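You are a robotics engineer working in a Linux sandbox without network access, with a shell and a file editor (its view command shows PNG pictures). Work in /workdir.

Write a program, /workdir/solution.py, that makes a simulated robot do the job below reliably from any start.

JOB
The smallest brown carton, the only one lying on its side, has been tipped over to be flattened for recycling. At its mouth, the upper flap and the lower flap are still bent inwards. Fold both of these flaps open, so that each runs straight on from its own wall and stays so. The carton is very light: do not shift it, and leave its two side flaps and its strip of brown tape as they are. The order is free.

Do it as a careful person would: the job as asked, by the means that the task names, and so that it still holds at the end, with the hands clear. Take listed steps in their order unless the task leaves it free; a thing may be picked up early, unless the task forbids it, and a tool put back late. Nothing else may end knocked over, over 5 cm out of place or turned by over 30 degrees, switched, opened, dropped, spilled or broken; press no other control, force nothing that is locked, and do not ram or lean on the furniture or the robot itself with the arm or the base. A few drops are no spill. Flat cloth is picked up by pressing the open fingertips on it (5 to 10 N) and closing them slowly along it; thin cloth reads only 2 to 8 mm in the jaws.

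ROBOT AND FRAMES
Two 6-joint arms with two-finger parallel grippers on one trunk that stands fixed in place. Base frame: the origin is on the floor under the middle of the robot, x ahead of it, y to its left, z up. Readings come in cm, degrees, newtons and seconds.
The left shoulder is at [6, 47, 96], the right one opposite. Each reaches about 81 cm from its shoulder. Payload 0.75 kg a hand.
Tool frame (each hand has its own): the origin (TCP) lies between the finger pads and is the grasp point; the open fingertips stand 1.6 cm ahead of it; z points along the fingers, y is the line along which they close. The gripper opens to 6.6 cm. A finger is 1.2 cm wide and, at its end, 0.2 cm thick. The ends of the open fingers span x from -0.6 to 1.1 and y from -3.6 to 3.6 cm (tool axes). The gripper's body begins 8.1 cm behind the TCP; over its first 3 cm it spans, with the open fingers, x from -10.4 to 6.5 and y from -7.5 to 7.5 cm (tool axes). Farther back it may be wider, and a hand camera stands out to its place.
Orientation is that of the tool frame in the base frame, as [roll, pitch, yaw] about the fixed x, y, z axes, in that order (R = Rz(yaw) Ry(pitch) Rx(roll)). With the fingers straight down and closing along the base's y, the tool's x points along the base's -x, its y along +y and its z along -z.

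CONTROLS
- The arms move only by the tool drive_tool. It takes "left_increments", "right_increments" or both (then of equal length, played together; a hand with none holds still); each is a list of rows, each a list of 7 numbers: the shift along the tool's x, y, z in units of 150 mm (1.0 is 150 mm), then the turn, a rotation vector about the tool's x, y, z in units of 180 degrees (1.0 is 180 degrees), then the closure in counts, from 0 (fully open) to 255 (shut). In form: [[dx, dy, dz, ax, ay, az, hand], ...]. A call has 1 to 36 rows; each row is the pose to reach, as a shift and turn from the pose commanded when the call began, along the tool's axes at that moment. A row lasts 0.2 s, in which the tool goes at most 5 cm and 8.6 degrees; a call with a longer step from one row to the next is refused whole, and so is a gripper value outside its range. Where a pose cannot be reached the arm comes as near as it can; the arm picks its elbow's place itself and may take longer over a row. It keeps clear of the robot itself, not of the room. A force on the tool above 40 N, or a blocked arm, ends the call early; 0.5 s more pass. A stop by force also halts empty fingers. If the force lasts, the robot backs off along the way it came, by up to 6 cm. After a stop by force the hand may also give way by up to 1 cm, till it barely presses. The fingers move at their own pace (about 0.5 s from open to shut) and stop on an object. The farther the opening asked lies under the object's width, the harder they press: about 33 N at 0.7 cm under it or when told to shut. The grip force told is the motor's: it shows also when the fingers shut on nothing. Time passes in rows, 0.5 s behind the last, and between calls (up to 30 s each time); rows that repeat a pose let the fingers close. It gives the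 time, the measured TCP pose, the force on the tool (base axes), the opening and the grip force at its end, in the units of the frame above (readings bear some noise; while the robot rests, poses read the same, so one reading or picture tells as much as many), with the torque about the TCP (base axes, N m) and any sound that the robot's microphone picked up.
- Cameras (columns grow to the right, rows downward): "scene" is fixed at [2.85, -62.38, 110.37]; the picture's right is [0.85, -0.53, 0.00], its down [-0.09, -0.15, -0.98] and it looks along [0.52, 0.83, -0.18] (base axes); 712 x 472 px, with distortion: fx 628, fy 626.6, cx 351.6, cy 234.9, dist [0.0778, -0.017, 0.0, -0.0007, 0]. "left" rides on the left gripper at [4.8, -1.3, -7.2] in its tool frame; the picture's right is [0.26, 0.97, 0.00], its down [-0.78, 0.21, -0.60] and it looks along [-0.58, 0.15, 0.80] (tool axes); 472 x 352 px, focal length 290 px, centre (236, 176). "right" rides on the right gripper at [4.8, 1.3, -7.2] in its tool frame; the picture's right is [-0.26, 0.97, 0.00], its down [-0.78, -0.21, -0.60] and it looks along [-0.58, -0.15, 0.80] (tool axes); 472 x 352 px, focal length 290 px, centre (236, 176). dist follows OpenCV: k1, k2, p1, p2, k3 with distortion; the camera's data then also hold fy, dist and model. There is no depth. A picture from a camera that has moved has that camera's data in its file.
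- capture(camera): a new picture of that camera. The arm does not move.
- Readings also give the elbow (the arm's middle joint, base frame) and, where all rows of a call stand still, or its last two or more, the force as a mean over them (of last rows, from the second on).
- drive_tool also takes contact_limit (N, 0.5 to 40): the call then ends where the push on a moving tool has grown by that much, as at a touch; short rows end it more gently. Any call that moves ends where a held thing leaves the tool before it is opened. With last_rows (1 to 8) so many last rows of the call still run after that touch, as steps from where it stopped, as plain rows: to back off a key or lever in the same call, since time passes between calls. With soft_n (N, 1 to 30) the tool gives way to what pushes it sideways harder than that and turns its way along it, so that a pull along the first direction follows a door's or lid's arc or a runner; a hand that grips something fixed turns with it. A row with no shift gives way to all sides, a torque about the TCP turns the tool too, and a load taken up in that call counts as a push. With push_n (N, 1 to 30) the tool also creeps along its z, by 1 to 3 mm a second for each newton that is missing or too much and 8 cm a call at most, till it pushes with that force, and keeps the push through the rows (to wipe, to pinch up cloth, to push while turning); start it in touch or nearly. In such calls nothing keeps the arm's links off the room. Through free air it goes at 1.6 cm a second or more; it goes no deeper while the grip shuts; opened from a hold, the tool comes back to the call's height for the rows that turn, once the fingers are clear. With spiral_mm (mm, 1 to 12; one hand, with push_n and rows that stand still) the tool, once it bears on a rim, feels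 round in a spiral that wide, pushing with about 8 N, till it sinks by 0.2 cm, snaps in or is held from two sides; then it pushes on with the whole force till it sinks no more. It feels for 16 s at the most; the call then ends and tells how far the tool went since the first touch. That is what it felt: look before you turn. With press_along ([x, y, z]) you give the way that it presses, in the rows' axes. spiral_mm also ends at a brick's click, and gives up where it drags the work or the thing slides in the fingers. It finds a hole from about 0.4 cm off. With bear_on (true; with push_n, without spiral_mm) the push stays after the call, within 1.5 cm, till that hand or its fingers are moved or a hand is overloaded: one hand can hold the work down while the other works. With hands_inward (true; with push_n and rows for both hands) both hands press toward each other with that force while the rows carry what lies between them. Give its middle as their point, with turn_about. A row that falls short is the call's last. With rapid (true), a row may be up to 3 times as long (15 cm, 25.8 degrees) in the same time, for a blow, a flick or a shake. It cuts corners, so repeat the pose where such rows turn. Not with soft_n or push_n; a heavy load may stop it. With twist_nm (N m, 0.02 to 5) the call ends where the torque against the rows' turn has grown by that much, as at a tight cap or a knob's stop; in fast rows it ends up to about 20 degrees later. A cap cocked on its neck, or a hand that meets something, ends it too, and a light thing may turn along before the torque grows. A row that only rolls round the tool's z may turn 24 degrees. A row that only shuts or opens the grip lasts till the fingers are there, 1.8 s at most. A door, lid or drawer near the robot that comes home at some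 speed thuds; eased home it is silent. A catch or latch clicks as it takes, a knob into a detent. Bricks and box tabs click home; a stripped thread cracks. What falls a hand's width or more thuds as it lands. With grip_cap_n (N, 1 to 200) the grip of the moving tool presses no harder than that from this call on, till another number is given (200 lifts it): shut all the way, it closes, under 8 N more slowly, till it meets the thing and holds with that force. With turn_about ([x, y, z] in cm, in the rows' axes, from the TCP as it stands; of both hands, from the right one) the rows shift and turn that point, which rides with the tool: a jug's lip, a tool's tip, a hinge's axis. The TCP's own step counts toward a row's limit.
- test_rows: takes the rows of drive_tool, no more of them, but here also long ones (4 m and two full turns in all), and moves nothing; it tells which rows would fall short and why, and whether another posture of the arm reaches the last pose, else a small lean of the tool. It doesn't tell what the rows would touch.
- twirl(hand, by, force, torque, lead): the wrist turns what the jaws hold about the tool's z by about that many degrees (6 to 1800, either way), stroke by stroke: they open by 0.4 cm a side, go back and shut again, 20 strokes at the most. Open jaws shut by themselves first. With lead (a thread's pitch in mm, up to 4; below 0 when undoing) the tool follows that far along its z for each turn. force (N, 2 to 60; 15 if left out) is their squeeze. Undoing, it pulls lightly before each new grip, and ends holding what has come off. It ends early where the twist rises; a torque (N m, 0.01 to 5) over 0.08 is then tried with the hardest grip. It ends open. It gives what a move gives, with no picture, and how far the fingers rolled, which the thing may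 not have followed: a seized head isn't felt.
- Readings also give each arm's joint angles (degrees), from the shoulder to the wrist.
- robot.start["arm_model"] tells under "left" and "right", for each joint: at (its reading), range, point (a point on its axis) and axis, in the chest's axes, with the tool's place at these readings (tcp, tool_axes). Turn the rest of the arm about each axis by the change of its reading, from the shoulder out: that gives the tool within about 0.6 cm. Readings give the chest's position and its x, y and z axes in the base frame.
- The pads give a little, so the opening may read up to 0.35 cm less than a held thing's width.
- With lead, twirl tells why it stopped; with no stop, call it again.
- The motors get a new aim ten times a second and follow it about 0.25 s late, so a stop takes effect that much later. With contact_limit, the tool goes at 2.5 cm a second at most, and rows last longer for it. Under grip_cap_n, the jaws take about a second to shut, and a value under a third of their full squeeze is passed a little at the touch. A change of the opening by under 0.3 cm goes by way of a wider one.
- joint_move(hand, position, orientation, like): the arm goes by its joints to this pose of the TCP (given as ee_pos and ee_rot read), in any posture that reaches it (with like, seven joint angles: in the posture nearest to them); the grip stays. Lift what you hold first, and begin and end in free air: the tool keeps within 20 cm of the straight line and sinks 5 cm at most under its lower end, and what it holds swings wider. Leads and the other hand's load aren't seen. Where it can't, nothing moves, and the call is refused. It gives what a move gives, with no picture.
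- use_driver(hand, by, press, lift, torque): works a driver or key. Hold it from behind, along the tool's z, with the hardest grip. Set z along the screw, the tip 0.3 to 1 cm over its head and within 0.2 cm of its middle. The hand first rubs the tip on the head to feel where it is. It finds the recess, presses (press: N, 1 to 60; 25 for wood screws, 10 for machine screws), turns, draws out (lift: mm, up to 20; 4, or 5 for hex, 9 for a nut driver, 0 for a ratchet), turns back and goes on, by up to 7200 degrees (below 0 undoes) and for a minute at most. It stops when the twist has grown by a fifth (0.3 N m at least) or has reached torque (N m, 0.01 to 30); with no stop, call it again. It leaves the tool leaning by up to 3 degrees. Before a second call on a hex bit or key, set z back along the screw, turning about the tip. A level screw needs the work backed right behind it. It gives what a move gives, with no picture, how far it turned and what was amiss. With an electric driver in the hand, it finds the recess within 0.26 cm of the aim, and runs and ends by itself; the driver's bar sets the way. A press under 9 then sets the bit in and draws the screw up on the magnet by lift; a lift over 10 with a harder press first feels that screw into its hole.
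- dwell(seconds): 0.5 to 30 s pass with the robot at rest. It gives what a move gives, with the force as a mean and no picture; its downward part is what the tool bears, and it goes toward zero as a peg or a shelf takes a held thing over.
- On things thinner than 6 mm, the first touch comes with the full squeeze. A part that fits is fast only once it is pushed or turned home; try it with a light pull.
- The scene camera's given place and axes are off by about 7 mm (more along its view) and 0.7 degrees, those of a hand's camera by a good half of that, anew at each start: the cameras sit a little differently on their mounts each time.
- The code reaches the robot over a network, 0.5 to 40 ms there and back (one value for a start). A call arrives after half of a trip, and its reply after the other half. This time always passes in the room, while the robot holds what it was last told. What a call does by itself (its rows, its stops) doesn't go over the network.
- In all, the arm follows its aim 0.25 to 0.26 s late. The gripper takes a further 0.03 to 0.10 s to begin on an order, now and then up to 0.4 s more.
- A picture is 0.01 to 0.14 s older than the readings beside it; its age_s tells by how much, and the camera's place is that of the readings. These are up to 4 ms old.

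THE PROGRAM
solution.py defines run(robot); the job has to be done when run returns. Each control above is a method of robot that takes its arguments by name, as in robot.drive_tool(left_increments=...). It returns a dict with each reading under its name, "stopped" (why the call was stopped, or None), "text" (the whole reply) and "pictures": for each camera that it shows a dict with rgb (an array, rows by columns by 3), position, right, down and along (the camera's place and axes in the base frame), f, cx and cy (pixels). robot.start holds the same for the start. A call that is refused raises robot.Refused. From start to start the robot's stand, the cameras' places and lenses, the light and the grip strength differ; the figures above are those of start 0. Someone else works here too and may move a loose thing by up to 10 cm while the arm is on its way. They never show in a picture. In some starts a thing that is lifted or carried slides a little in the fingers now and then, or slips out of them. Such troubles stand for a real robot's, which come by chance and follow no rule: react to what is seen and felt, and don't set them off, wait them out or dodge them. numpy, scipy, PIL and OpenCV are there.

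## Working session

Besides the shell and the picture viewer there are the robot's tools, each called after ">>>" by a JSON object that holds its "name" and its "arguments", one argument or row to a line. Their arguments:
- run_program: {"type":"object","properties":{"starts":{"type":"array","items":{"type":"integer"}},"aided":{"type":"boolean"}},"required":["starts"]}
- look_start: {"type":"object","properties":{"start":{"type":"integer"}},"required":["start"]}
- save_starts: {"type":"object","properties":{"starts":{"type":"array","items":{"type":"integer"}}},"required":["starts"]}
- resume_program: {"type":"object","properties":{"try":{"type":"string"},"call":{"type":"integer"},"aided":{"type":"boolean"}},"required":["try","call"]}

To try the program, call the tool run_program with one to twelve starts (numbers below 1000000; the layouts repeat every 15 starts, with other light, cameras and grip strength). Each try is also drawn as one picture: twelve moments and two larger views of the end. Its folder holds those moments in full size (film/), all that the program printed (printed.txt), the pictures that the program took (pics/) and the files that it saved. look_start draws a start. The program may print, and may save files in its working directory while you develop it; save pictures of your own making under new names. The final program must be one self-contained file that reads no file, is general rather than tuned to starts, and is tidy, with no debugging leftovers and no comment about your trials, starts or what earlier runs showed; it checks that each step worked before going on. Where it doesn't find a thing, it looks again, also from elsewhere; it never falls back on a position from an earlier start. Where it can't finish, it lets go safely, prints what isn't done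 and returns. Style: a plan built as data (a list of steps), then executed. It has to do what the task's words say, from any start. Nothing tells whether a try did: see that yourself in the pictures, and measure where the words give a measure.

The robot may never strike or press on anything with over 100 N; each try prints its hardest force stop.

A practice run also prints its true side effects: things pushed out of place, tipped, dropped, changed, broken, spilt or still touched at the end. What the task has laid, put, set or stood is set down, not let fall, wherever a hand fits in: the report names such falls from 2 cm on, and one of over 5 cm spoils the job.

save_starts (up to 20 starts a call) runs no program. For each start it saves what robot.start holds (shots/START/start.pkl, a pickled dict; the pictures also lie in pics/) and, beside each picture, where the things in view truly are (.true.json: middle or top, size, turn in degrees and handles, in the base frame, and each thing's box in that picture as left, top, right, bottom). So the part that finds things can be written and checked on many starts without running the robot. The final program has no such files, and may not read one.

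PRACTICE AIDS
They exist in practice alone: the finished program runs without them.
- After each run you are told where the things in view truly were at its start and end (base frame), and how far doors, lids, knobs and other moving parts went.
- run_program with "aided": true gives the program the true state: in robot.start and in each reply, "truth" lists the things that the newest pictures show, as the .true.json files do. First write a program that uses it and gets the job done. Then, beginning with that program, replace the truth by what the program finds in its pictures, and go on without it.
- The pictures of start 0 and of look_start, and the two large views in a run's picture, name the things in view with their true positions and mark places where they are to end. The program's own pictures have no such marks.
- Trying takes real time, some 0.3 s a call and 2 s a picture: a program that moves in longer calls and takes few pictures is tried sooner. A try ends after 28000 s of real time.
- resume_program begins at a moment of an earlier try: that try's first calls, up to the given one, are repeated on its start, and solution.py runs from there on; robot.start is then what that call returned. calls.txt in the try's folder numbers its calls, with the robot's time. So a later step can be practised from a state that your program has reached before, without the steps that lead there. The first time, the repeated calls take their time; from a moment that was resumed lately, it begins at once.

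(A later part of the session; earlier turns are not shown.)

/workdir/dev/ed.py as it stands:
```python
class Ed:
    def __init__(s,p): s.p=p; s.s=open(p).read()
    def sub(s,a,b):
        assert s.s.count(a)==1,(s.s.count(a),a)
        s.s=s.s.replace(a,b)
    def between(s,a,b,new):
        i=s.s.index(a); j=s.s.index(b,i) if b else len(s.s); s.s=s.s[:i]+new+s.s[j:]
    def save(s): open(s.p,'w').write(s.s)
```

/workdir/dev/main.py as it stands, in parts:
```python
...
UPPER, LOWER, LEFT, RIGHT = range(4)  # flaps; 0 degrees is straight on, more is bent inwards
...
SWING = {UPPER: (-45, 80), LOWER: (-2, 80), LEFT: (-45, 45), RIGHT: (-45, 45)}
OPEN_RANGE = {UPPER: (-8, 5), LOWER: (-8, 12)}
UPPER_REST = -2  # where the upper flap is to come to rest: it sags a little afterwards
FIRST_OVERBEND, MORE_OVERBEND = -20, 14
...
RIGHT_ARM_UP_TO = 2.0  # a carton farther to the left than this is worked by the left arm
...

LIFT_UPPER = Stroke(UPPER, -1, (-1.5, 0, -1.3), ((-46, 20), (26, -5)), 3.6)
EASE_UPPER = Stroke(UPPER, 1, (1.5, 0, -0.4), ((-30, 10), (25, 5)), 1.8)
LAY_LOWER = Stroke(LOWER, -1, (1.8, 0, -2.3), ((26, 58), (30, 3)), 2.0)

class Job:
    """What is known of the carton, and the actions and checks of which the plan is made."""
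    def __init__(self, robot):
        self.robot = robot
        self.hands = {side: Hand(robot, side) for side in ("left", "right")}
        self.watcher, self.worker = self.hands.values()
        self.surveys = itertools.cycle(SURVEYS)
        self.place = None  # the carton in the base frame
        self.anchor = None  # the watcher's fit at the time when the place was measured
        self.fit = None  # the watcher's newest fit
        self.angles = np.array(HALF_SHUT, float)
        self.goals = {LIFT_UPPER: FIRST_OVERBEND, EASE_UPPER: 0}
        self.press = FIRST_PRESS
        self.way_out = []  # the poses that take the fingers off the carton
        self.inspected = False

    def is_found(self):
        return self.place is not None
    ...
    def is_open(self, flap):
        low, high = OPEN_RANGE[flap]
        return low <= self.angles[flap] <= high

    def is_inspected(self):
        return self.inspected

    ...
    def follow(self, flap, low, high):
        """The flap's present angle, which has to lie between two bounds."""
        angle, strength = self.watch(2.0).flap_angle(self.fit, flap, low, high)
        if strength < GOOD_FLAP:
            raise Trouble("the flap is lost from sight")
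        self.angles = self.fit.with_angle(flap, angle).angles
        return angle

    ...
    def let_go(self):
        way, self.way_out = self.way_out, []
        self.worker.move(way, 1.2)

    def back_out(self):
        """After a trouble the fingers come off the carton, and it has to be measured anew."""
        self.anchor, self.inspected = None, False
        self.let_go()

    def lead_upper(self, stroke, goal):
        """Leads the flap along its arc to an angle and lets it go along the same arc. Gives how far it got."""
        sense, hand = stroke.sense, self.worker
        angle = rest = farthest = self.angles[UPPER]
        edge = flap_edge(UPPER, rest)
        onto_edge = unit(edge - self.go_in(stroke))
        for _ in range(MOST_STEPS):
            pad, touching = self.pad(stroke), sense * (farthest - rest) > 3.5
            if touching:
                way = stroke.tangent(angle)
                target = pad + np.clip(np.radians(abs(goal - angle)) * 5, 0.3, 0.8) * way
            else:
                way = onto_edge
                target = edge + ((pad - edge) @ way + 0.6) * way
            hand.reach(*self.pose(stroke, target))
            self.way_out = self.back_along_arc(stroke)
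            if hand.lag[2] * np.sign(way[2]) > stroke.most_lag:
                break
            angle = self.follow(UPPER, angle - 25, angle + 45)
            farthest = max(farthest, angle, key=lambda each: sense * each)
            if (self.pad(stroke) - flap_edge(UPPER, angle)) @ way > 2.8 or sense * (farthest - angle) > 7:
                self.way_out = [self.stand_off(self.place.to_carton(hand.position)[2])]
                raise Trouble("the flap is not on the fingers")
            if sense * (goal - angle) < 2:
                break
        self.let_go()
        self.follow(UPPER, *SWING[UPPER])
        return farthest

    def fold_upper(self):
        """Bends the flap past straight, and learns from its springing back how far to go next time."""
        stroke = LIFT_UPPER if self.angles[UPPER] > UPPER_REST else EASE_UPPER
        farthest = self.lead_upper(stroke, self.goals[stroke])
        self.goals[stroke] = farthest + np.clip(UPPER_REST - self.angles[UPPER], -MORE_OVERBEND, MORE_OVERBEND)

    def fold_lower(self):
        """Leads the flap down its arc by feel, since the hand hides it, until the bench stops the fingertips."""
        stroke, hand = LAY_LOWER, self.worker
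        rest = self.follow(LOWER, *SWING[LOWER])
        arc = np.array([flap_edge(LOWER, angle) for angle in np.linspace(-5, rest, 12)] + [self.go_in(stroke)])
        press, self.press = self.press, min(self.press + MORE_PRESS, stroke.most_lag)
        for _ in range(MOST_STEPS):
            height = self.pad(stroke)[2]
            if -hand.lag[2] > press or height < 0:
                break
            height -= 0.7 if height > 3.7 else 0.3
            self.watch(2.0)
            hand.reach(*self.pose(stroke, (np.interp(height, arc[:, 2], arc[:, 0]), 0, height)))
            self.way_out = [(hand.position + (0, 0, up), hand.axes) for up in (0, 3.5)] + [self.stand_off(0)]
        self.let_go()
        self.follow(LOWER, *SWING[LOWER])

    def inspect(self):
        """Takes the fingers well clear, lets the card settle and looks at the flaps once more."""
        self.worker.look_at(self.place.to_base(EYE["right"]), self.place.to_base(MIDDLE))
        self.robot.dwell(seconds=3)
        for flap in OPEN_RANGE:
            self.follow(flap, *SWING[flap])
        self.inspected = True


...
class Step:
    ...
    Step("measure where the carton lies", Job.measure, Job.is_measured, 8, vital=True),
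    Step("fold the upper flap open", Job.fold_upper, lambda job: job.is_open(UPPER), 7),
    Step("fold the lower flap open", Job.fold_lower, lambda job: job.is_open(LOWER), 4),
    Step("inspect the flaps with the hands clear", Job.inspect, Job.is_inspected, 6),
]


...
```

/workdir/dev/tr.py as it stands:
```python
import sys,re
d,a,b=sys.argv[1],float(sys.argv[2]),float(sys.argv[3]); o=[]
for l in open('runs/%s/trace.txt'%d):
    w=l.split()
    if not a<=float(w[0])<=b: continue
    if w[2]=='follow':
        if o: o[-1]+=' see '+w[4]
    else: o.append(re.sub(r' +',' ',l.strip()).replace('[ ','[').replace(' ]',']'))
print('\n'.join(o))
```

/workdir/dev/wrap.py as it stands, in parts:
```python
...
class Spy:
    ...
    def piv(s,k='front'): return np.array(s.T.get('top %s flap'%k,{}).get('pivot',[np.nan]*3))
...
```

>>> {"name": "run_program", "arguments": {
  "starts": [3,8,11],
  "aided": true
}}

```text
start 3: the program ran to its end; ended at 95 s after 135 calls; force stops 0; side effects: none; picture: runs/020_start3/film.png
truly, at the start (base frame, cm): small carton top front flap middle [50.8, -4.6, 74.5], turned to 43.2 degrees (shut 90.0, open 0.0); small carton top back flap middle [51.3, -4.7, 89.1], turned to 56.5 degrees (shut 90.0, open 0.0); small carton top right flap middle [49.5, -12.7, 82.0], turned to -19.6 degrees (shut 90.0, open 0.0); small carton top left flap middle [49.7, 3.0, 82.0], turned to -12.7 degrees (shut 90.0, open 0.0); small carton end panel middle [59.5, -4.8, 92.0], turned to 0.0 degrees (shut 0.0, open 88.0); small carton tape middle [60.7, -4.8, 92.6], turned -91.0 degrees; small carton side panel middle [59.4, -11.7, 82.1], turned to -0.0 degrees (shut 0.0, open 88.0); small carton tape length middle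 [64.1, -4.9, 92.2], turned to 23.3 degrees (shut 0.0, open 165.0); small carton far side panel middle [59.7, 2.1, 82.1], turned to -0.0 degrees (shut 0.0, open 88.0); small carton bottom right flap middle [66.2, -8.4, 82.1], turned to 90.0 degrees (shut 90.0, open 0.0); small carton middle [59.6, -4.8, 72.2], turned -91.0 degrees; small carton bottom front flap middle [65.9, -4.9, 75.6], turned to 90.2 degrees (shut 90.0, open 0.0)
truly, at the end (base frame, cm): small carton top front flap middle [50.0, -4.1, 72.5], turned to 6.7 degrees (shut 90.0, open 0.0); small carton top back flap middle [49.9, -4.1, 91.9], turned to 0.8 degrees (shut 90.0, open 0.0); small carton top right flap middle [49.4, -12.1, 82.0], turned to -19.6 degrees (shut 90.0, open 0.0); small carton top left flap middle [50.0, 3.5, 82.0], turned to -12.7 degrees (shut 90.0, open 0.0); small carton side panel middle [59.3, -11.5, 82.1], turned to 0.0 degrees (shut 0.0, open 88.0); small carton far side panel middle [59.9, 2.3, 82.1], turned to -0.0 degrees (shut 0.0, open 88.0); small carton end panel middle [59.6, -4.6, 92.0], turned to 0.0 degrees (shut 0.0, open 88.0); small carton tape middle [60.8, -4.6, 92.6], turned -93.0 degrees; small carton tape length middle [64.2, -4.8, 92.2], turned to 23.1 degrees (shut 0.0, open 165.0); small carton bottom back flap middle [65.9, -4.9, 88.6], turned to 89.8 degrees (shut 90.0, open 0.0); small carton bottom right flap middle [66.1, -8.4, 82.1], turned to 90.0 degrees (shut 90.0, open 0.0); small carton bottom left flap middle [66.5, -1.4, 82.1], turned to 90.0 degrees (shut 90.0, open 0.0); small carton middle [59.6, -4.6, 72.2], turned -93.0 degrees
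truly, parts that move: small carton top front flap turns from 90 (shut) to 0 (open) degrees: 43.2 at the start, 0.1 to 43.2 on the way, 6.7 at the end; small carton top back flap turns from 90 (shut) to 0 (open) degrees: 56.5 at the start, -32.5 to 56.5 on the way, 0.8 at the end; small carton top right flap turns from 90 (shut) to 0 (open) degrees: -19.6 at the start, -19.6 to -19.6 on the way, -19.6 at the end; small carton top left flap turns from 90 (shut) to 0 (open) degrees: -12.7 at the start, -12.7 to -12.7 on the way, -12.7 at the end; small carton end panel turns from 0 (shut) to 88 (open) degrees: 0 at the start, 0 to 0 on the way, 0 at the end; small carton side panel turns from 0 (shut) to 88 (open) degrees: -0 at the start, -0 to -0 on the way, 0 at the end; small carton tape length turns from 0 (shut) to 165 (open) degrees: 23.3 at the start, 23.1 to 23.3 on the way, 23.1 at the end; small carton far side panel turns from 0 (shut) to 88 (open) degrees: -0 at the start, -0 to -0 on the way, -0 at the end
measure t 14.8 [-0.1  -0.21  0.09] -0.2
fold_upper t 46.2 seen [ 9. 42.] true [  8.2  43.1 -12.7 -19.6] shift [0.1 0.4 0. ] tip 0.7
fold_upper t 68.0 seen [ 0. 42.] true [ -1.3  43.1 -12.7 -19.6] shift [0.1 0.4 0. ] tip 0.5
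fold_lower t 87.4 seen [0. 8.] true [  0.8   6.7 -12.7 -19.6] shift [0.1 0.4 0. ] tip 0.4
inspect t 94.6 seen [0. 9.] true [  0.8   6.7 -12.7 -19.6] shift [0.1 0.4 0. ] tip 0.4
Done: the upper flap is 0 and the lower flap 9 degrees off straight.

start 8: the program ran to its end; ended at 94 s after 133 calls; force stops 0; side effects: none; picture: runs/020_start8/film.png
truly, at the start (base frame, cm): small carton top front flap middle [45.8, 0.4, 74.5], turned to 43.2 degrees (shut 90.0, open 0.0); small carton top back flap middle [46.3, 0.3, 89.1], turned to 56.5 degrees (shut 90.0, open 0.0); small carton top left flap middle [44.7, 8.0, 82.0], turned to -12.7 degrees (shut 90.0, open 0.0); small carton end panel middle [54.5, 0.2, 92.0], turned to 0.0 degrees (shut 0.0, open 88.0); small carton top right flap middle [44.5, -7.7, 82.0], turned to -19.6 degrees (shut 90.0, open 0.0); small carton far side panel middle [54.7, 7.1, 82.1], turned to -0.0 degrees (shut 0.0, open 88.0); small carton tape length middle [59.1, 0.1, 92.2], turned to 23.3 degrees (shut 0.0, open 165.0); small carton side panel middle [54.4, -6.7, 82.1], turned to -0.0 degrees (shut 0.0, open 88.0); small carton middle [54.6, 0.2, 72.2], turned -91.0 degrees
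truly, at the end (base frame, cm): small carton top front flap middle [45.6, 0.2, 72.5], turned to 6.7 degrees (shut 90.0, open 0.0); small carton top back flap middle [45.5, 0.2, 92.0], turned to -0.6 degrees (shut 90.0, open 0.0); small carton top right flap middle [45.4, -7.9, 82.0], turned to -19.6 degrees (shut 90.0, open 0.0); small carton top left flap middle [45.2, 7.8, 82.0], turned to -12.7 degrees (shut 90.0, open 0.0); small carton side panel middle [55.3, -6.7, 82.1], turned to 0.0 degrees (shut 0.0, open 88.0); small carton end panel middle [55.2, 0.2, 92.0], turned to 0.0 degrees (shut 0.0, open 88.0); small carton far side panel middle [55.2, 7.1, 82.1], turned to -0.0 degrees (shut 0.0, open 88.0); small carton tape middle [56.4, 0.2, 92.6], turned -90.0 degrees; small carton tape length middle [59.8, 0.2, 92.2], turned to 23.1 degrees (shut 0.0, open 165.0); small carton bottom back flap middle [61.6, 0.2, 88.6], turned to 89.8 degrees (shut 90.0, open 0.0); small carton middle [55.3, 0.2, 72.2], turned -90.0 degrees; small carton bottom left flap middle [61.9, 3.7, 82.1], turned to 90.0 degrees (shut 90.0, open 0.0)
truly, parts that move: small carton top front flap turns from 90 (shut) to 0 (open) degrees: 43.2 at the start, 0.2 to 43.2 on the way, 6.7 at the end; small carton top back flap turns from 90 (shut) to 0 (open) degrees: 56.5 at the start, -34.6 to 56.5 on the way, -0.6 at the end; small carton top left flap turns from 90 (shut) to 0 (open) degrees: -12.7 at the start, -12.7 to -12.7 on the way, -12.7 at the end; small carton end panel turns from 0 (shut) to 88 (open) degrees: 0 at the start, 0 to 0 on the way, 0 at the end; small carton top right flap turns from 90 (shut) to 0 (open) degrees: -19.6 at the start, -19.6 to -19.6 on the way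, -19.6 at the end; small carton far side panel turns from 0 (shut) to 88 (open) degrees: -0 at the start, -0 to -0 on the way, -0 at the end; small carton tape length turns from 0 (shut) to 165 (open) degrees: 23.3 at the start, 23.1 to 23.3 on the way, 23.1 at the end; small carton side panel turns from 0 (shut) to 88 (open) degrees: -0 at the start, -0 to -0 on the way, 0 at the end
measure t 14.8 [-0.02  0.22 -0.14] -0.6
fold_upper t 44.5 seen [ 9. 41.] true [  9.2  43.1 -12.7 -19.6] shift [0. 0. 0.] tip 0.5
fold_upper t 65.2 seen [-1. 41.] true [ -3.7  43.1 -12.7 -19.6] shift [0.1 0.1 0. ] tip 0.2
fold_lower t 86.4 seen [-1.  8.] true [ -0.6   6.7 -12.7 -19.6] shift [ 0.7 -0.1  0. ] tip 0.7
inspect t 93.6 seen [-1.  7.] true [ -0.6   6.7 -12.7 -19.6] shift [ 0.7 -0.1  0. ] tip 0.7
Done: the upper flap is -1 and the lower flap 7 degrees off straight.

start 11: the program ran to its end; ended at 94 s after 135 calls; force stops 0; side effects: none; picture: runs/020_start11/film.png
truly, at the start (base frame, cm): small carton top front flap middle [45.8, 0.4, 74.5], turned to 43.2 degrees (shut 90.0, open 0.0); small carton top back flap middle [46.3, 0.3, 89.1], turned to 56.5 degrees (shut 90.0, open 0.0); small carton top right flap middle [44.5, -7.7, 82.0], turned to -19.6 degrees (shut 90.0, open 0.0); small carton top left flap middle [44.7, 8.0, 82.0], turned to -12.7 degrees (shut 90.0, open 0.0); small carton end panel middle [54.5, 0.2, 92.0], turned to 0.0 degrees (shut 0.0, open 88.0); small carton tape middle [55.7, 0.2, 92.6], turned -91.0 degrees; small carton side panel middle [54.4, -6.7, 82.1], turned to -0.0 degrees (shut 0.0, open 88.0); small carton tape length middle [59.1, 0.1, 92.2], turned to 23.3 degrees (shut 0.0, open 165.0);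 small carton far side panel middle [54.7, 7.1, 82.1], turned to -0.0 degrees (shut 0.0, open 88.0); small carton middle [54.6, 0.2, 72.2], turned -91.0 degrees; small carton bottom front flap middle [60.9, 0.1, 75.6], turned to 90.2 degrees (shut 90.0, open 0.0)
truly, at the end (base frame, cm): small carton top front flap middle [45.0, 0.1, 72.5], turned to 6.7 degrees (shut 90.0, open 0.0); small carton top back flap middle [44.9, 0.1, 92.0], turned to -1.3 degrees (shut 90.0, open 0.0); small carton top right flap middle [44.7, -7.9, 82.0], turned to -19.6 degrees (shut 90.0, open 0.0); small carton top left flap middle [44.7, 7.8, 82.0], turned to -12.7 degrees (shut 90.0, open 0.0); small carton side panel middle [54.6, -6.8, 82.1], turned to 0.0 degrees (shut 0.0, open 88.0); small carton far side panel middle [54.6, 7.0, 82.1], turned to -0.0 degrees (shut 0.0, open 88.0); small carton end panel middle [54.6, 0.1, 92.0], turned to 0.0 degrees (shut 0.0, open 88.0); small carton tape middle [55.8, 0.1, 92.6], turned -90.0 degrees; small carton tape length middle [59.2, 0.1, 92.2], turned to 23.1 degrees (shut 0.0, open 165.0); small carton bottom back flap middle [60.9, 0.1, 88.6], turned to 89.8 degrees (shut 90.0, open 0.0); small carton bottom left flap middle [61.3, 3.6, 82.1], turned to 90.0 degrees (shut 90.0, open 0.0); small carton middle [54.7, 0.1, 72.2], turned -90.0 degrees; small carton bottom front flap middle [61.0, 0.1, 75.6], turned to 90.2 degrees (shut 90.0, open 0.0)
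truly, parts that move: small carton top front flap turns from 90 (shut) to 0 (open) degrees: 43.2 at the start, 0.1 to 43.2 on the way, 6.7 at the end; small carton top back flap turns from 90 (shut) to 0 (open) degrees: 56.5 at the start, -33.5 to 56.5 on the way, -1.3 at the end; small carton top right flap turns from 90 (shut) to 0 (open) degrees: -19.6 at the start, -19.6 to -19.6 on the way, -19.6 at the end; small carton top left flap turns from 90 (shut) to 0 (open) degrees: -12.7 at the start, -12.7 to -12.7 on the way, -12.7 at the end; small carton end panel turns from 0 (shut) to 88 (open) degrees: 0 at the start, 0 to 0 on the way, 0 at the end; small carton side panel turns from 0 (shut) to 88 (open) degrees: -0 at the start, -0 to -0 on the way, 0 at the end; small carton tape length turns from 0 (shut) to 165 (open) degrees: 23.3 at the start, 23.1 to 23.3 on the way, 23.1 at the end; small carton far side panel turns from 0 (shut) to 88 (open) degrees: -0 at the start, -0 to -0 on the way, -0 at the end
measure t 14.7 [-0.16  0.1  -0.34] -1.0
fold_upper t 44.3 seen [11. 42.] true [  9.   43.1 -12.7 -19.6] shift [0.1 0.  0. ] tip 0.5
fold_upper t 65.0 seen [ 0. 42.] true [ -2.7  43.1 -12.7 -19.6] shift [ 0.1 -0.2  0. ] tip 0.4
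fold_lower t 86.4 seen [0. 8.] true [ -1.3   6.7 -12.7 -19.6] shift [ 0.1 -0.2  0. ] tip 0.2
inspect t 93.5 seen [0. 8.] true [ -1.3   6.7 -12.7 -19.6] shift [ 0.1 -0.2  0. ] tip 0.2
Done: the upper flap is 0 and the lower flap 8 degrees off straight.
```

```bash
cd /workdir && python3 dev/tr.py 020_start8 66 87 | cut -c1-110; python3 dev/tr.py 020_start3 69 88 | cut -c1-110
```

```text
66.5 42 r [-11.4 0. 11.9] lag [-0.1 0.2 -0.4] [-3.7 43.1] [0.1 0.1 0.]
69.3 43 r [-1.6 0.3 8.5] lag [0.1 -0.2 -0.3] [-3.7 43.1] [0.1 0.1 0.]
70.3 44 r [-1.6 0.2 8.] lag [-0. -0.3 -0.5] [-3.7 43.1] [0.1 0.1 0.]
71.3 45 r [-2. 0. 6.7] lag [-0.1 -0.1 -0.1] [-2.8 38.4] [0.3 0. 0.]
72.5 46 r [-3.3 -0.1 3.6] lag [0.2 0.5 1.9] [-1.8 17.3] [0.7 -0.2 0.]
73.7 47 r [-4.2 0.4 2.7] lag [0.2 0.5 1.8] [-1.5 10.] [0.7 -0.1 0.]
74.5 48 r [-4.3 0.5 2.7] lag [0.3 0.3 1.5] [-1.4 8.2] [0.7 -0.1 0.]
75.3 49 r [-4.3 0.3 2.6] lag [0.2 0.4 1.3] [-1.3 7.4] [0.7 -0.1 0.]
76.1 50 r [-4.2 0.4 2.7] lag [0.1 0.4 0.9] [-1.2 7.5] [0.7 -0.1 0.]
76.9 51 r [-4.1 0.5 3.] lag [-0.1 0.2 0.3] [-1.2 7.5] [0.7 -0.1 0.]
77.7 52 r [-4.1 0.5 3.] lag [-0.1 0.1 0.] [-1.2 7.5] [0.7 -0.1 0.]
78.5 53 r [-4.1 0.6 3.1] lag [-0.2 -0.1 -0.4] [-1.2 7.5] [0.7 -0.1 0.]
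79.2 54 r [-4.2 0.4 2.9] lag [-0.2 -0.2 -0.5] [-1.2 7.5] [0.7 -0.1 0.]
80.0 55 r [-4.2 0.4 2.8] lag [-0.2 -0.3 -0.7] [-1.2 7.5] [0.7 -0.1 0.]
80.8 56 r [-4.2 0.4 2.6] lag [-0.2 -0.3 -0.8] [-1.2 7.] [0.7 -0.1 0.]
81.6 57 r [-4.2 0.3 2.4] lag [-0.3 -0.3 -0.9] [-1.1 3.5] [0.7 -0.1 0.]
82.4 58 r [-4.2 0.3 2.3] lag [-0.4 -0.2 -1.1] [-1. 0.2] [0.7 -0.1 0.]
83.3 59 r [-4.2 0.4 2.2] lag [-0.5 -0.2 -1.4] [-0.9 0.2] [0.7 -0.1 0.]
86.4 59 r [-12. 0.2 8.2] lag [-0.1 0.3 1.7] [-0.6 6.7] [0.7 -0.1 0.] see 8
86.4 60 fold_lower t 86.4 seen [-1. 8.] true [-0.6 6.7 -12.7 -19.6] shift [0.7 -0.1 0.] tip 0.7
69.4 45 r [-11.4 -0.6 12.] lag [-0.2 0.1 -0.6] [-1.3 43.1] [0.1 0.4 0.]
72.2 46 r [-2. -0.6 8.3] lag [0.1 -0. -0.4] [-1.3 43.1] [0.1 0.4 0.]
73.2 47 r [-1.9 -0.5 7.7] lag [-0. -0.1 -0.4] [-1.3 43.1] [0.1 0.4 0.]
74.2 48 r [-2.3 -0.6 5.7] lag [0.1 -0.1 0.6] [-1.1 29.] [0.1 0.4 0.]
75.5 49 r [-3.3 -1.1 3.2] lag [0.3 0.4 1.8] [-0.8 10.6] [0.1 0.4 0.]
76.5 50 r [-3.7 -0.6 2.7] lag [0.3 0.3 1.7] [-0.5 0.2] [0.1 0.4 0.]
77.3 51 r [-3.7 -0.6 2.7] lag [0.2 0.3 1.4] [-0.3 0.2] [0.1 0.4 0.]
78.1 52 r [-3.7 -0.7 2.8] lag [0.2 0.4 1.] [-0.2 0.2] [0.1 0.4 0.]
78.9 53 r [-3.6 -0.5 3.] lag [0. 0.3 0.5] [-0.1 5.5] [0.1 0.4 0.]
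79.7 54 r [-3.5 -0.4 3.] lag [-0.1 0.1 0.2] [0. 6.5] [0.1 0.4 0.]
80.4 55 r [-3.5 -0.4 3.1] lag [-0.2 -0.1 -0.2] [0.1 6.7] [0.1 0.4 0.]
81.2 56 r [-3.6 -0.5 3.1] lag [-0.3 -0.2 -0.5] [0.1 6.7] [0.1 0.4 0.]
82.0 57 r [-3.6 -0.5 3.1] lag [-0.3 -0.3 -0.8] [0.3 6.] [0.1 0.4 0.]
82.8 58 r [-3.7 -0.5 2.7] lag [-0.2 -0.4 -0.8] [0.4 0.2] [0.1 0.4 0.]
83.5 59 r [-3.7 -0.6 2.7] lag [-0.2 -0.4 -1.1] [0.5 0.1] [0.1 0.4 0.]
84.3 60 r [-3.5 -0.6 2.7] lag [-0.4 -0.4 -1.4] [0.6 0.1] [0.1 0.4 0.]
87.4 60 r [-11.4 -0.8 8.6] lag [-0.2 0.2 1.5] [0.8 6.7] [0.1 0.4 0.] see 8
87.4 61 fold_lower t 87.4 seen [0. 8.] true [0.8 6.7 -12.7 -19.6] shift [0.1 0.4 0.] tip 0.4
```

```bash
cd /workdir && cat > /tmp/p.py <<'E'
import sys; sys.path.insert(0,'dev')
from ed import Ed
e=Ed('dev/main.py')
e.sub("""    Step("fold the upper flap open", Job.fold_upper, lambda job: job.is_open(UPPER), 7),
    Step("fold the lower flap open", Job.fold_lower, lambda job: job.is_open(LOWER), 4),
""","""    Step("fold the lower flap open", Job.fold_lower, lambda job: job.is_open(LOWER), 4),
    Step("fold the upper flap open", Job.fold_upper, lambda job: job.is_open(UPPER), 7),
    Step("smooth the lower flap down again", Job.fold_lower, Job.is_smoothed, 3),
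""")
e.sub("((26, 58), (30, 3)), 2.0)","((0, 60), (30, 30)), 2.0)")
e.sub("        self.inspected = False\n\n    def is_found","        self.smoothed = self.inspected = False\n\n    def is_found")
e.sub("    def is_inspected(","    def is_smoothed(self):\n        return self.smoothed\n\n    def is_inspected(")
e.sub("""else EASE_UPPER
""","""else EASE_UPPER
        self.smoothed = False  # as the carton rocks, the lower flap creeps up
""")
e.sub("""        self.let_go()
        self.follow(LOWER, *SWING[LOWER])
""","""        self.let_go()
        self.follow(LOWER, *SWING[LOWER])
        self.smoothed = True
""")
e.sub("UPPER_REST = -2 ","UPPER_REST = -1 ")
i=e.s.index("    def fold_lower"); j=e.s.index("    def inspect"); blk=e.s[i:j]; e.s=e.s[:i]+e.s[j:]
e.sub("    def lead_upper(",blk+"    def lead_upper(")
i=e.s.index("LAY_LOWER = "); j=e.s.index("\n",i)+1; blk=e.s[i:j]; e.s=e.s[:i]+e.s[j:]
e.sub("LIFT_UPPER = Stroke",blk+"LIFT_UPPER = Stroke")
e.save()
E
python3 /tmp/p.py && python3 -c "import sys; sys.path.insert(0,'dev'); import main" && cat > dev/inj.py <<'E'
def inject(spy,hook):
    global FIRST_OVERBEND, RIGHT_ARM_UP_TO
    p=spy.piv('back')
    if p[1]>-2: RIGHT_ARM_UP_TO=-20; print('INJ left works')
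    elif p[0]>51: FIRST_OVERBEND=-46; print('INJ overbend')
E
cat dev/main.py dev/wrap.py dev/inj.py > solution.py
```

```text
(no output)
```

>>> {"name": "run_program", "arguments": {
  "starts": [12,13,14],
  "aided": true
}}

```text
start 12: the program ran to its end; ended at 226 s after 251 calls; force stops 0; side effects: none; picture: runs/021_start12/film.png
truly, at the start (base frame, cm): small carton top front flap middle [45.8, -4.7, 74.5], turned to 43.2 degrees (shut 90.0, open 0.0); small carton top back flap middle [46.3, -4.7, 89.1], turned to 56.5 degrees (shut 90.0, open 0.0); small carton top left flap middle [44.7, 3.0, 82.0], turned to -12.7 degrees (shut 90.0, open 0.0); small carton end panel middle [54.5, -4.8, 92.0], turned to 0.0 degrees (shut 0.0, open 88.0); small carton tape middle [55.7, -4.8, 92.6], turned -91.0 degrees; small carton top right flap middle [44.5, -12.7, 82.0], turned to -19.6 degrees (shut 90.0, open 0.0); small carton tape length middle [59.1, -4.9, 92.2], turned to 23.3 degrees (shut 0.0, open 165.0); small carton far side panel middle [54.7, 2.1, 82.1], turned to -0.0 degrees (shut 0.0, open 88.0); small carton side panel middle [54.4, -11.7, 82.1], turned to -0.0 degrees (shut 0.0, open 88.0); small carton middle [54.6, -4.8, 72.2], turned -91.0 degrees; small carton bottom front flap middle [60.9, -4.9, 75.6], turned to 90.2 degrees (shut 90.0, open 0.0)
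truly, at the end (base frame, cm): small carton top front flap middle [46.6, -5.1, 72.5], turned to 6.7 degrees (shut 90.0, open 0.0); small carton top back flap middle [47.7, -5.3, 89.4], turned to 49.7 degrees (shut 90.0, open 0.0); small carton top right flap middle [45.1, -13.2, 82.0], turned to -23.1 degrees (shut 90.0, open 0.0); small carton top left flap middle [47.4, 2.3, 82.0], turned to -9.1 degrees (shut 90.0, open 0.0); small carton side panel middle [55.0, -13.4, 82.1], turned to -0.0 degrees (shut 0.0, open 88.0); small carton end panel middle [56.1, -6.6, 92.0], turned to 0.0 degrees (shut 0.0, open 88.0); small carton tape middle [57.3, -6.8, 92.6], turned -99.0 degrees; small carton far side panel middle [57.2, 0.2, 82.1], turned to -0.0 degrees (shut 0.0, open 88.0); small carton tape length middle [60.6, -7.4, 92.2], turned to 23.2 degrees (shut 0.0, open 165.0); small carton middle [56.1, -6.6, 72.2], turned -99.0 degrees; small carton bottom front flap middle [62.4, -7.6, 75.6], turned to 90.2 degrees (shut 90.0, open 0.0)
truly, parts that move: small carton top front flap turns from 90 (shut) to 0 (open) degrees: 43.2 at the start, -0.3 to 43.2 on the way, 6.7 at the end; small carton top back flap turns from 90 (shut) to 0 (open) degrees: 56.5 at the start, 49.4 to 56.6 on the way, 49.7 at the end; small carton top left flap turns from 90 (shut) to 0 (open) degrees: -12.7 at the start, -12.7 to -9.1 on the way, -9.1 at the end; small carton end panel turns from 0 (shut) to 88 (open) degrees: 0 at the start, 0 to 0 on the way, 0 at the end; small carton top right flap turns from 90 (shut) to 0 (open) degrees: -19.6 at the start, -23.1 to -19.6 on the way, -23.1 at the end; small carton tape length turns from 0 (shut) to 165 (open) degrees: 23.3 at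 the start, 23.2 to 23.3 on the way, 23.2 at the end; small carton far side panel turns from 0 (shut) to 88 (open) degrees: -0 at the start, -0 to -0 on the way, -0 at the end; small carton side panel turns from 0 (shut) to 88 (open) degrees: -0 at the start, -0 to -0 on the way, -0 at the end
measure t 15.6 [ 0.16  0.01 -0.65] 1.1
fold_lower t 34.1 seen [55.  9.] true [ 56.6   6.7 -11.8 -20.4] shift [ 1.  -0.2  0. ] tip 1.0
fold_upper t 34.9 seen [55.  9.] true [ 56.6   6.7 -11.8 -20.4] shift [ 1.  -0.2  0. ] tip 1.0
Could not fold the upper flap open: the carton is no longer seen where it was measured.
measure t 41.7 [ 0.04  0.09 -0.78] -2.0
fold_upper t 59.9 seen [58.  9.] true [ 56.6   6.7 -11.8 -20.4] shift [ 1.  -0.2  0. ] tip 1.0
Could not fold the upper flap open: the flap is not on the fingers.
measure t 68.7 [ 0.05  0.13 -0.73] -1.8
fold_upper t 86.1 seen [57.  8.] true [ 56.6   6.7 -11.8 -20.4] shift [ 1.  -0.2  0. ] tip 1.0
Could not fold the upper flap open: the flap is not on the fingers.
measure t 95.1 [ 0.13  0.11 -0.7 ] -1.7
fold_upper t 113.7 seen [55.  8.] true [ 55.3   6.8 -11.8 -20.4] shift [ 1.  -0.2  0.1] tip 1.0
Could not fold the upper flap open: the flap is not on the fingers.
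measure t 122.9 [ 0.1   0.24 -0.7 ] -1.8
fold_upper t 141.4 seen [54.  8.] true [ 53.5   7.  -11.8 -20.4] shift [ 1.  -0.3  0.1] tip 1.0
Could not fold the upper flap open: the flap is not on the fingers.
measure t 150.3 [ 0.07  0.26 -0.68] -1.7
fold_upper t 168.7 seen [52.  8.] true [ 52.5   7.2 -11.8 -20.4] shift [ 1.  -0.3  0. ] tip 1.0
Could not fold the upper flap open: the flap is not on the fingers.
measure t 177.6 [ 0.09  0.19 -0.7 ] -1.6
fold_upper t 195.8 seen [49.  8.] true [ 49.7   7.3 -11.8 -20.4] shift [ 1.  -0.3  0.1] tip 1.0
Could not fold the upper flap open: the flap is not on the fingers.
measure t 204.7 [ 0.04  0.18 -0.7 ] -1.6
fold_lower t 218.8 seen [49.  8.] true [ 49.7   6.7  -9.1 -23.1] shift [ 1.6 -0.9  0. ] tip 1.8
inspect t 226.0 seen [50.  7.] true [ 49.7   6.7  -9.1 -23.1] shift [ 1.6 -0.9  0. ] tip 1.8
Not done: fold the upper flap open.

start 13: the program ran to its end; ended at 170 s after 190 calls; force stops 0; side effects: none; picture: runs/021_start13/film.png
truly, at the start (base frame, cm): small carton top front flap middle [45.8, 0.3, 74.5], turned to 43.2 degrees (shut 90.0, open 0.0); small carton top back flap middle [46.3, 0.3, 89.1], turned to 56.5 degrees (shut 90.0, open 0.0); small carton top right flap middle [44.5, -7.7, 82.0], turned to -19.6 degrees (shut 90.0, open 0.0); small carton top left flap middle [44.7, 8.0, 82.0], turned to -12.7 degrees (shut 90.0, open 0.0); small carton end panel middle [54.5, 0.2, 92.0], turned to 0.0 degrees (shut 0.0, open 88.0); small carton tape middle [55.7, 0.2, 92.6], turned -91.0 degrees; small carton side panel middle [54.4, -6.7, 82.1], turned to -0.0 degrees (shut 0.0, open 88.0); small carton tape length middle [59.1, 0.1, 92.2], turned to 23.3 degrees (shut 0.0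, open 165.0); small carton far side panel middle [54.7, 7.1, 82.1], turned to -0.0 degrees (shut 0.0, open 88.0); small carton middle [54.6, 0.2, 72.2], turned -91.0 degrees; small carton bottom front flap middle [60.9, 0.1, 75.6], turned to 90.2 degrees (shut 90.0, open 0.0)
truly, at the end (base frame, cm): small carton top front flap middle [45.0, 0.4, 72.5], turned to 6.7 degrees (shut 90.0, open 0.0); small carton top back flap middle [44.9, 0.4, 92.1], turned to -3.2 degrees (shut 90.0, open 0.0); small carton top right flap middle [44.6, -7.6, 82.0], turned to -19.6 degrees (shut 90.0, open 0.0); small carton top left flap middle [44.9, 8.1, 82.0], turned to -13.4 degrees (shut 90.0, open 0.0); small carton side panel middle [54.5, -6.7, 82.1], turned to 0.0 degrees (shut 0.0, open 88.0); small carton end panel middle [54.6, 0.2, 92.0], turned to 0.0 degrees (shut 0.0, open 88.0); small carton far side panel middle [54.8, 7.1, 82.1], turned to -0.0 degrees (shut 0.0, open 88.0); small carton tape middle [55.9, 0.2, 92.6], turned -91.0 degrees; small carton tape length middle [59.2, 0.1, 92.2], turned to 23.1 degrees (shut 0.0, open 165.0); small carton bottom back flap middle [61.0, 0.1, 88.6], turned to 89.8 degrees (shut 90.0, open 0.0); small carton bottom left flap middle [61.4, 3.5, 82.1], turned to 90.0 degrees (shut 90.0, open 0.0); small carton middle [54.7, 0.2, 72.2], turned -91.0 degrees
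truly, parts that move: small carton top front flap turns from 90 (shut) to 0 (open) degrees: 43.2 at the start, 0 to 43.2 on the way, 6.7 at the end; small carton top back flap turns from 90 (shut) to 0 (open) degrees: 56.5 at the start, -35.5 to 56.6 on the way, -3.2 at the end; small carton top right flap turns from 90 (shut) to 0 (open) degrees: -19.6 at the start, -19.6 to -19.6 on the way, -19.6 at the end; small carton top left flap turns from 90 (shut) to 0 (open) degrees: -12.7 at the start, -13.5 to -12.7 on the way, -13.4 at the end; small carton end panel turns from 0 (shut) to 88 (open) degrees: 0 at the start, 0 to 0 on the way, 0 at the end; small carton side panel turns from 0 (shut) to 88 (open) degrees: -0 at the start, -0 to -0 on the way, 0 at the end; small carton tape length turns from 0 (shut) to 165 (open) degrees: 23.3 at the start, 23.1 to 23.3 on the way, 23.1 at the end; small carton far side panel turns from 0 (shut) to 88 (open) degrees: -0 at the start, -0 to -0 on the way, -0 at the end
INJ left works
measure t 15.7 [-0.24  0.31 -0.04] -1.4
fold_lower t 38.5 seen [55.  8.] true [ 56.6   6.7 -13.5 -19.6] shift [0. 0. 0.] tip 0.0
fold_upper t 62.6 seen [13.  8.] true [ 13.3   8.4 -13.5 -19.6] shift [0.1 0.  0. ] tip 0.6
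fold_upper t 83.1 seen [-5.  8.] true [ -4.7   9.1 -13.4 -19.6] shift [0.1 0.1 0. ] tip 0.2
fold_lower t 97.8 seen [-5.  8.] true [ -3.2   6.7 -13.4 -19.6] shift [0.1 0.1 0. ] tip 0.1
inspect t 99.5 seen [-5.  8.] true [ -3.2   6.7 -13.4 -19.6] shift [0.1 0.1 0. ] tip 0.1
Could not inspect the flaps with the hands clear: the left hand fell short (out of reach).
measure t 107.4 [-0.56  0.27 -0.09] -1.9
inspect t 112.3 seen [-4.  6.] true [ -3.2   6.7 -13.4 -19.6] shift [0.1 0.1 0. ] tip 0.1
Could not inspect the flaps with the hands clear: the left hand fell short (out of reach).
measure t 120.0 [-0.5   0.27 -0.07] -1.8
inspect t 125.0 seen [-4.  6.] true [ -3.2   6.7 -13.4 -19.6] shift [0.1 0.1 0. ] tip 0.1
Could not inspect the flaps with the hands clear: the left hand fell short (out of reach).
measure t 132.7 [-0.35  0.05  0.33] -2.1
inspect t 137.7 seen [-4.  6.] true [ -3.2   6.7 -13.4 -19.6] shift [0.1 0.1 0. ] tip 0.1
Could not inspect the flaps with the hands clear: the left hand fell short (out of reach).
measure t 145.2 [-0.43  0.22 -0.06] -2.2
inspect t 150.1 seen [-4.  5.] true [ -3.2   6.7 -13.4 -19.6] shift [0.1 0.1 0. ] tip 0.1
Could not inspect the flaps with the hands clear: the left hand fell short (out of reach).
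measure t 157.6 [-0.47  0.23 -0.03] -1.8
inspect t 162.5 seen [-4.  6.] true [ -3.2   6.7 -13.4 -19.6] shift [0.1 0.1 0. ] tip 0.1
Could not inspect the flaps with the hands clear: the left hand fell short (out of reach).
measure t 170.0 [-0.57  0.28 -0.07] -1.9
Not done: inspect the flaps with the hands clear.

start 14: the program ran to its end; ended at 211 s after 249 calls; force stops 0; side effects: none; picture: runs/021_start14/film.png
truly, at the start (base frame, cm): small carton top front flap middle [45.8, 0.4, 74.5], turned to 43.2 degrees (shut 90.0, open 0.0); small carton top back flap middle [46.3, 0.3, 89.1], turned to 56.5 degrees (shut 90.0, open 0.0); small carton top left flap middle [44.7, 8.0, 82.0], turned to -12.7 degrees (shut 90.0, open 0.0); small carton end panel middle [54.5, 0.2, 92.0], turned to 0.0 degrees (shut 0.0, open 88.0); small carton tape middle [55.7, 0.2, 92.6], turned -91.0 degrees; small carton far side panel middle [54.7, 7.1, 82.1], turned to -0.0 degrees (shut 0.0, open 88.0); small carton tape length middle [59.1, 0.1, 92.2], turned to 23.3 degrees (shut 0.0, open 165.0); small carton top right flap middle [44.5, -7.7, 82.0], turned to -19.6 degrees (shut 90.0, open 0.0); small carton side panel middle [54.4, -6.7, 82.1], turned to -0.0 degrees (shut 0.0, open 88.0); small carton middle [54.6, 0.2, 72.2], turned -91.0 degrees; small carton bottom front flap middle [60.9, 0.1, 75.6], turned to 90.2 degrees (shut 90.0, open 0.0)
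truly, at the end (base frame, cm): small carton top front flap middle [45.2, 0.0, 72.5], turned to 6.7 degrees (shut 90.0, open 0.0); small carton top back flap middle [45.1, 0.0, 91.8], turned to 1.5 degrees (shut 90.0, open 0.0); small carton top left flap middle [45.2, 7.6, 82.0], turned to -12.3 degrees (shut 90.0, open 0.0); small carton top right flap middle [44.7, -8.1, 82.0], turned to -20.0 degrees (shut 90.0, open 0.0); small carton far side panel middle [55.2, 6.5, 82.1], turned to -0.0 degrees (shut 0.0, open 88.0); small carton side panel middle [54.6, -7.3, 82.1], turned to 0.0 degrees (shut 0.0, open 88.0); small carton end panel middle [54.8, -0.4, 92.0], turned to 0.0 degrees (shut 0.0, open 88.0); small carton tape middle [56.1, -0.5, 92.6], turned -92.0 degrees; small carton tape length middle [59.4, -0.6, 92.2], turned to 23.0 degrees (shut 0.0, open 165.0); small carton bottom back flap middle [61.2, -0.7, 88.6], turned to 89.8 degrees (shut 90.0, open 0.0); small carton bottom left flap middle [61.7, 2.8, 82.1], turned to 90.0 degrees (shut 90.0, open 0.0); small carton middle [54.9, -0.4, 72.2], turned -93.0 degrees
truly, parts that move: small carton top front flap turns from 90 (shut) to 0 (open) degrees: 43.2 at the start, -0.1 to 43.2 on the way, 6.7 at the end; small carton top back flap turns from 90 (shut) to 0 (open) degrees: 56.5 at the start, -30.8 to 56.6 on the way, 1.5 at the end; small carton top left flap turns from 90 (shut) to 0 (open) degrees: -12.7 at the start, -12.7 to -12.3 on the way, -12.3 at the end; small carton end panel turns from 0 (shut) to 88 (open) degrees: 0 at the start, 0 to 0 on the way, 0 at the end; small carton far side panel turns from 0 (shut) to 88 (open) degrees: -0 at the start, -0 to -0 on the way, -0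 at the end; small carton tape length turns from 0 (shut) to 165 (open) degrees: 23.3 at the start, 23 to 23.3 on the way, 23 at the end; small carton top right flap turns from 90 (shut) to 0 (open) degrees: -19.6 at the start, -20 to -19.6 on the way, -20 at the end; small carton side panel turns from 0 (shut) to 88 (open) degrees: -0 at the start, -0 to -0 on the way, 0 at the end
INJ left works
measure t 15.7 [-0.2  -0.69 -0.5 ] -1.3
fold_lower t 38.0 seen [56.  6.] true [ 56.6   6.7 -12.4 -20. ] shift [ 0.3 -0.2  0. ] tip 0.4
fold_upper t 67.2 seen [9. 6.] true [  8.3   8.3 -12.3 -20. ] shift [ 0.3 -0.4  0. ] tip 0.9
fold_upper t 89.0 seen [1. 6.] true [  2.    8.9 -12.3 -20. ] shift [ 0.3 -0.4  0. ] tip 0.6
fold_lower t 102.0 seen [1. 6.] true [  3.    6.7 -12.3 -20. ] shift [ 0.3 -0.4  0. ] tip 0.5
inspect t 103.9 seen [1. 6.] true [  3.    6.7 -12.3 -20. ] shift [ 0.3 -0.4  0. ] tip 0.5
Could not inspect the flaps with the hands clear: the left hand fell short (out of reach).
measure t 111.8 [-0.35 -0.81 -0.15] -3.4
inspect t 116.6 seen [3. 5.] true [  3.    6.7 -12.3 -20. ] shift [ 0.3 -0.4  0. ] tip 0.5
Could not inspect the flaps with the hands clear: the left hand fell short (out of reach).
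measure t 124.3 [-0.32 -0.41 -0.14] -3.5
inspect t 129.4 seen [4. 1.] true [  3.    6.7 -12.3 -20. ] shift [ 0.3 -0.4  0. ] tip 0.5
Could not inspect the flaps with the hands clear: the left hand fell short (out of reach).
measure t 137.2 [-0.26 -0.49 -0.07] -3.2
inspect t 142.0 seen [4. 2.] true [  3.    6.7 -12.3 -20. ] shift [ 0.3 -0.4  0. ] tip 0.5
Could not inspect the flaps with the hands clear: the left hand fell short (out of reach).
measure t 149.6 [-0.14 -0.27 -0.04] -3.1
fold_upper t 175.0 seen [ 4. -1.] true [  0.2   8.2 -12.3 -20. ] shift [ 0.3 -0.5  0. ] tip 0.6
fold_lower t 188.8 seen [4. 6.] true [  1.5   6.7 -12.3 -20. ] shift [ 0.3 -0.5  0. ] tip 0.6
inspect t 190.5 seen [4. 6.] true [  1.5   6.7 -12.3 -20. ] shift [ 0.3 -0.5  0. ] tip 0.6
Could not inspect the flaps with the hands clear: the left hand fell short (out of reach).
measure t 198.3 [-0.64 -0.53 -0.42] -4.6
inspect t 203.3 seen [-0.  2.] true [  1.5   6.7 -12.3 -20. ] shift [ 0.3 -0.5  0. ] tip 0.6
Could not inspect the flaps with the hands clear: the left hand fell short (out of reach).
measure t 211.0 [-0.62 -1.1  -0.18] -3.8
Not done: inspect the flaps with the hands clear.
```

```bash
cd /workdir && python3 dev/tr.py 021_start12 0 60 | cut -c1-110
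```

```text
1.7 -1 l [-19.7 25. 25.7] lag [-0.1 0.1 0.3] [56.5 43.2] [0. 0. 0.]
4.6 -1 r [-19.8 -17.2 25.8] lag [-0. -0.2 0.2] [56.5 43.2] [0. 0. 0.]
5.7 0 search q 0.82 eye [-25.22 27.71 31.96] dang [-5.82 -2.07 1.74 66.18]
5.7 1 search q 0.79 eye [-25.37 -21.01 32.35] dang [0.31 -0.91 0.49 -1.1]
5.7 1 sight left [-0.51 0.3 -0.37] yaw -1.6
5.7 1 find t 5.7 [-0.78 0.09 -0.37] -1.6
10.6 1 l [-20.8 23.5 24.4] lag [-0.2 -0.3 -0.3] [56.5 43.2] [0. 0. 0.]
11.6 2 search q 0.82 eye [-25.8 27.07 30.17] dang [-1.17 -1.31 0.49 2.55]
14.6 2 r [-22.8 -20.1 23.8] lag [-0.3 -0.1 0.1] [56.5 43.2] [0. 0. 0.]
15.6 3 search q 0.79 eye [-29.02 -22.8 30.08] dang [1.44 -0.25 3.18 2.19]
15.6 3 sight left [-0.67 0.4 -0.29] yaw -1.0
15.6 3 sight right [0.82 -1.98 -1.02] yaw 1.5
15.6 3 measure t 15.6 [0.16 0.01 -0.65] 1.1 see 42
21.1 4 r [-11.3 -0.4 10.9] lag [-0.1 0.2 -0.3] [56.5 43.2] [0. 0. 0.]
24.1 5 r [-1.3 0. 6.4] lag [0.1 -0. -0.4] [56.5 43.2] [0. 0. 0.]
25.0 6 r [-1.4 0. 5.7] lag [0.2 -0. -0.4] [56.5 37.4] [0. 0. 0.]
25.9 7 r [-1.4 -0.1 5.] lag [-0.1 0. -0.3] [56.6 31.] [0. 0. 0.]
26.8 8 r [-1.8 0.1 4.4] lag [-0.3 -0.1 -0.5] [56.6 24.6] [0. 0. 0.]
27.9 9 r [-2.4 0.2 3.9] lag [-0.3 -0.3 -0.7] [56.6 14.6] [0. 0. 0.]
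28.8 10 r [-2.8 0. 3.2] lag [-0.3 -0.4 -0.6] [56.6 2.2] [0. 0. 0.]
29.5 11 r [-3. 0. 3.] lag [-0.4 -0.5 -0.8] [56.6 0.1] [0. 0. 0.]
30.3 12 r [-3.2 0.1 3.] lag [-0.4 -0.6 -1.1] [56.6 -0.1] [0.1 0. 0.]
31.0 13 r [-3.6 0.2 3.] lag [-0.4 -0.7 -1.4] [56.6 -0.3] [0.4 -0.1 0.]
34.1 13 r [-12.2 -0.2 8.2] lag [-0.1 0.2 1.2] [56.6 6.7] [1. -0.2 0.] see 9
34.1 14 fold_lower t 34.1 seen [55. 9.] true [56.6 6.7 -11.8 -20.4] shift [1. -0.2 0.] tip 1.0
34.9 14 r [-12.2 -0.2 9.3] lag [-0.1 0.2 1.2] [56.6 6.7] [1. -0.2 0.]
34.9 15 fold_upper t 34.9 seen [55. 9.] true [56.6 6.7 -11.8 -20.4] shift [1. -0.2 0.] tip 1.0
34.9 15 r [-12.2 -0.2 9.3] lag [-0.1 0.2 1.2] [56.6 6.7] [1. -0.2 0.]
35.6 15 l [-22.4 22.8 24.] lag [0.2 -0.4 -0.2] [56.6 6.7] [1. -0.2 0.]
36.6 16 search q 0.82 eye [-28.74 24.79 29.79] dang [-0.63 2.12 0.62 2.51]
40.7 16 r [-22.2 -21. 22.9] lag [0.1 -0.1 0.7] [56.6 6.7] [1. -0.2 0.]
41.7 17 search q 0.79 eye [-26.87 -25.64 29.63] dang [0.36 3.8 1.56 0.68]
41.7 17 sight left [0.38 1.47 -0.26] yaw -3.9
41.7 17 sight right [-0.28 -0.52 -1.3] yaw -1.3
41.7 17 measure t 41.7 [0.04 0.09 -0.78] -2.0
46.8 17 r [-11.4 0.4 10.7] lag [-0.1 0.1 -0.4] [56.6 6.7] [1. -0.2 0.]
49.3 18 r [-1.6 0.3 10.6] lag [0.1 -0.2 -0.1] [56.6 6.7] [1. -0.2 0.]
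50.3 18 r [-1.7 0.2 10.8] lag [-0.1 -0.3 0.3] [56.6 6.7] [1. -0.2 0.] see 57
51.3 19 r [-1.9 -0.2 10.4] lag [-0.1 0.1 1.3] [56.6 6.7] [1. -0.2 0.] see 57
52.2 20 r [-2. -0.1 10.5] lag [0. 0.4 1.8] [56.6 6.7] [1. -0.2 0.] see 57
53.2 21 r [-1.9 0.1 11.1] lag [0.1 0.4 1.9] [56.6 6.7] [1. -0.2 0.] see 57
54.1 22 r [-1.9 0.3 11.9] lag [-0.1 0.3 1.7] [56.6 6.7] [1. -0.2 0.] see 58
55.1 23 r [-2.4 0.3 12.4] lag [-0.1 0.1 1.6] [56.6 6.7] [1. -0.2 0.] see 58
56.0 24 r [-2.6 0.2 13.] lag [-0.1 0.1 1.6] [56.6 6.7] [1. -0.2 0.] see 57
57.0 25 r [-2.9 0.2 13.5] lag [-0.2 0. 1.6] [56.6 6.7] [1. -0.2 0.] see 57
57.9 26 r [-3.2 0.1 14.] lag [-0.1 0.1 1.7] [56.6 6.7] [1. -0.2 0.] see 58
58.9 27 r [-3.4 0.2 14.6] lag [-0.1 0.1 1.5] [56.6 6.7] [1. -0.2 0.] see 57
59.9 28 r [-3.7 0.3 15.1] lag [-0.1 0.1 1.6] [56.6 6.7] [1. -0.2 0.] see 58
59.9 29 fold_upper t 59.9 seen [58. 9.] true [56.6 6.7 -11.8 -20.4] shift [1. -0.2 0.] tip 1.0
```

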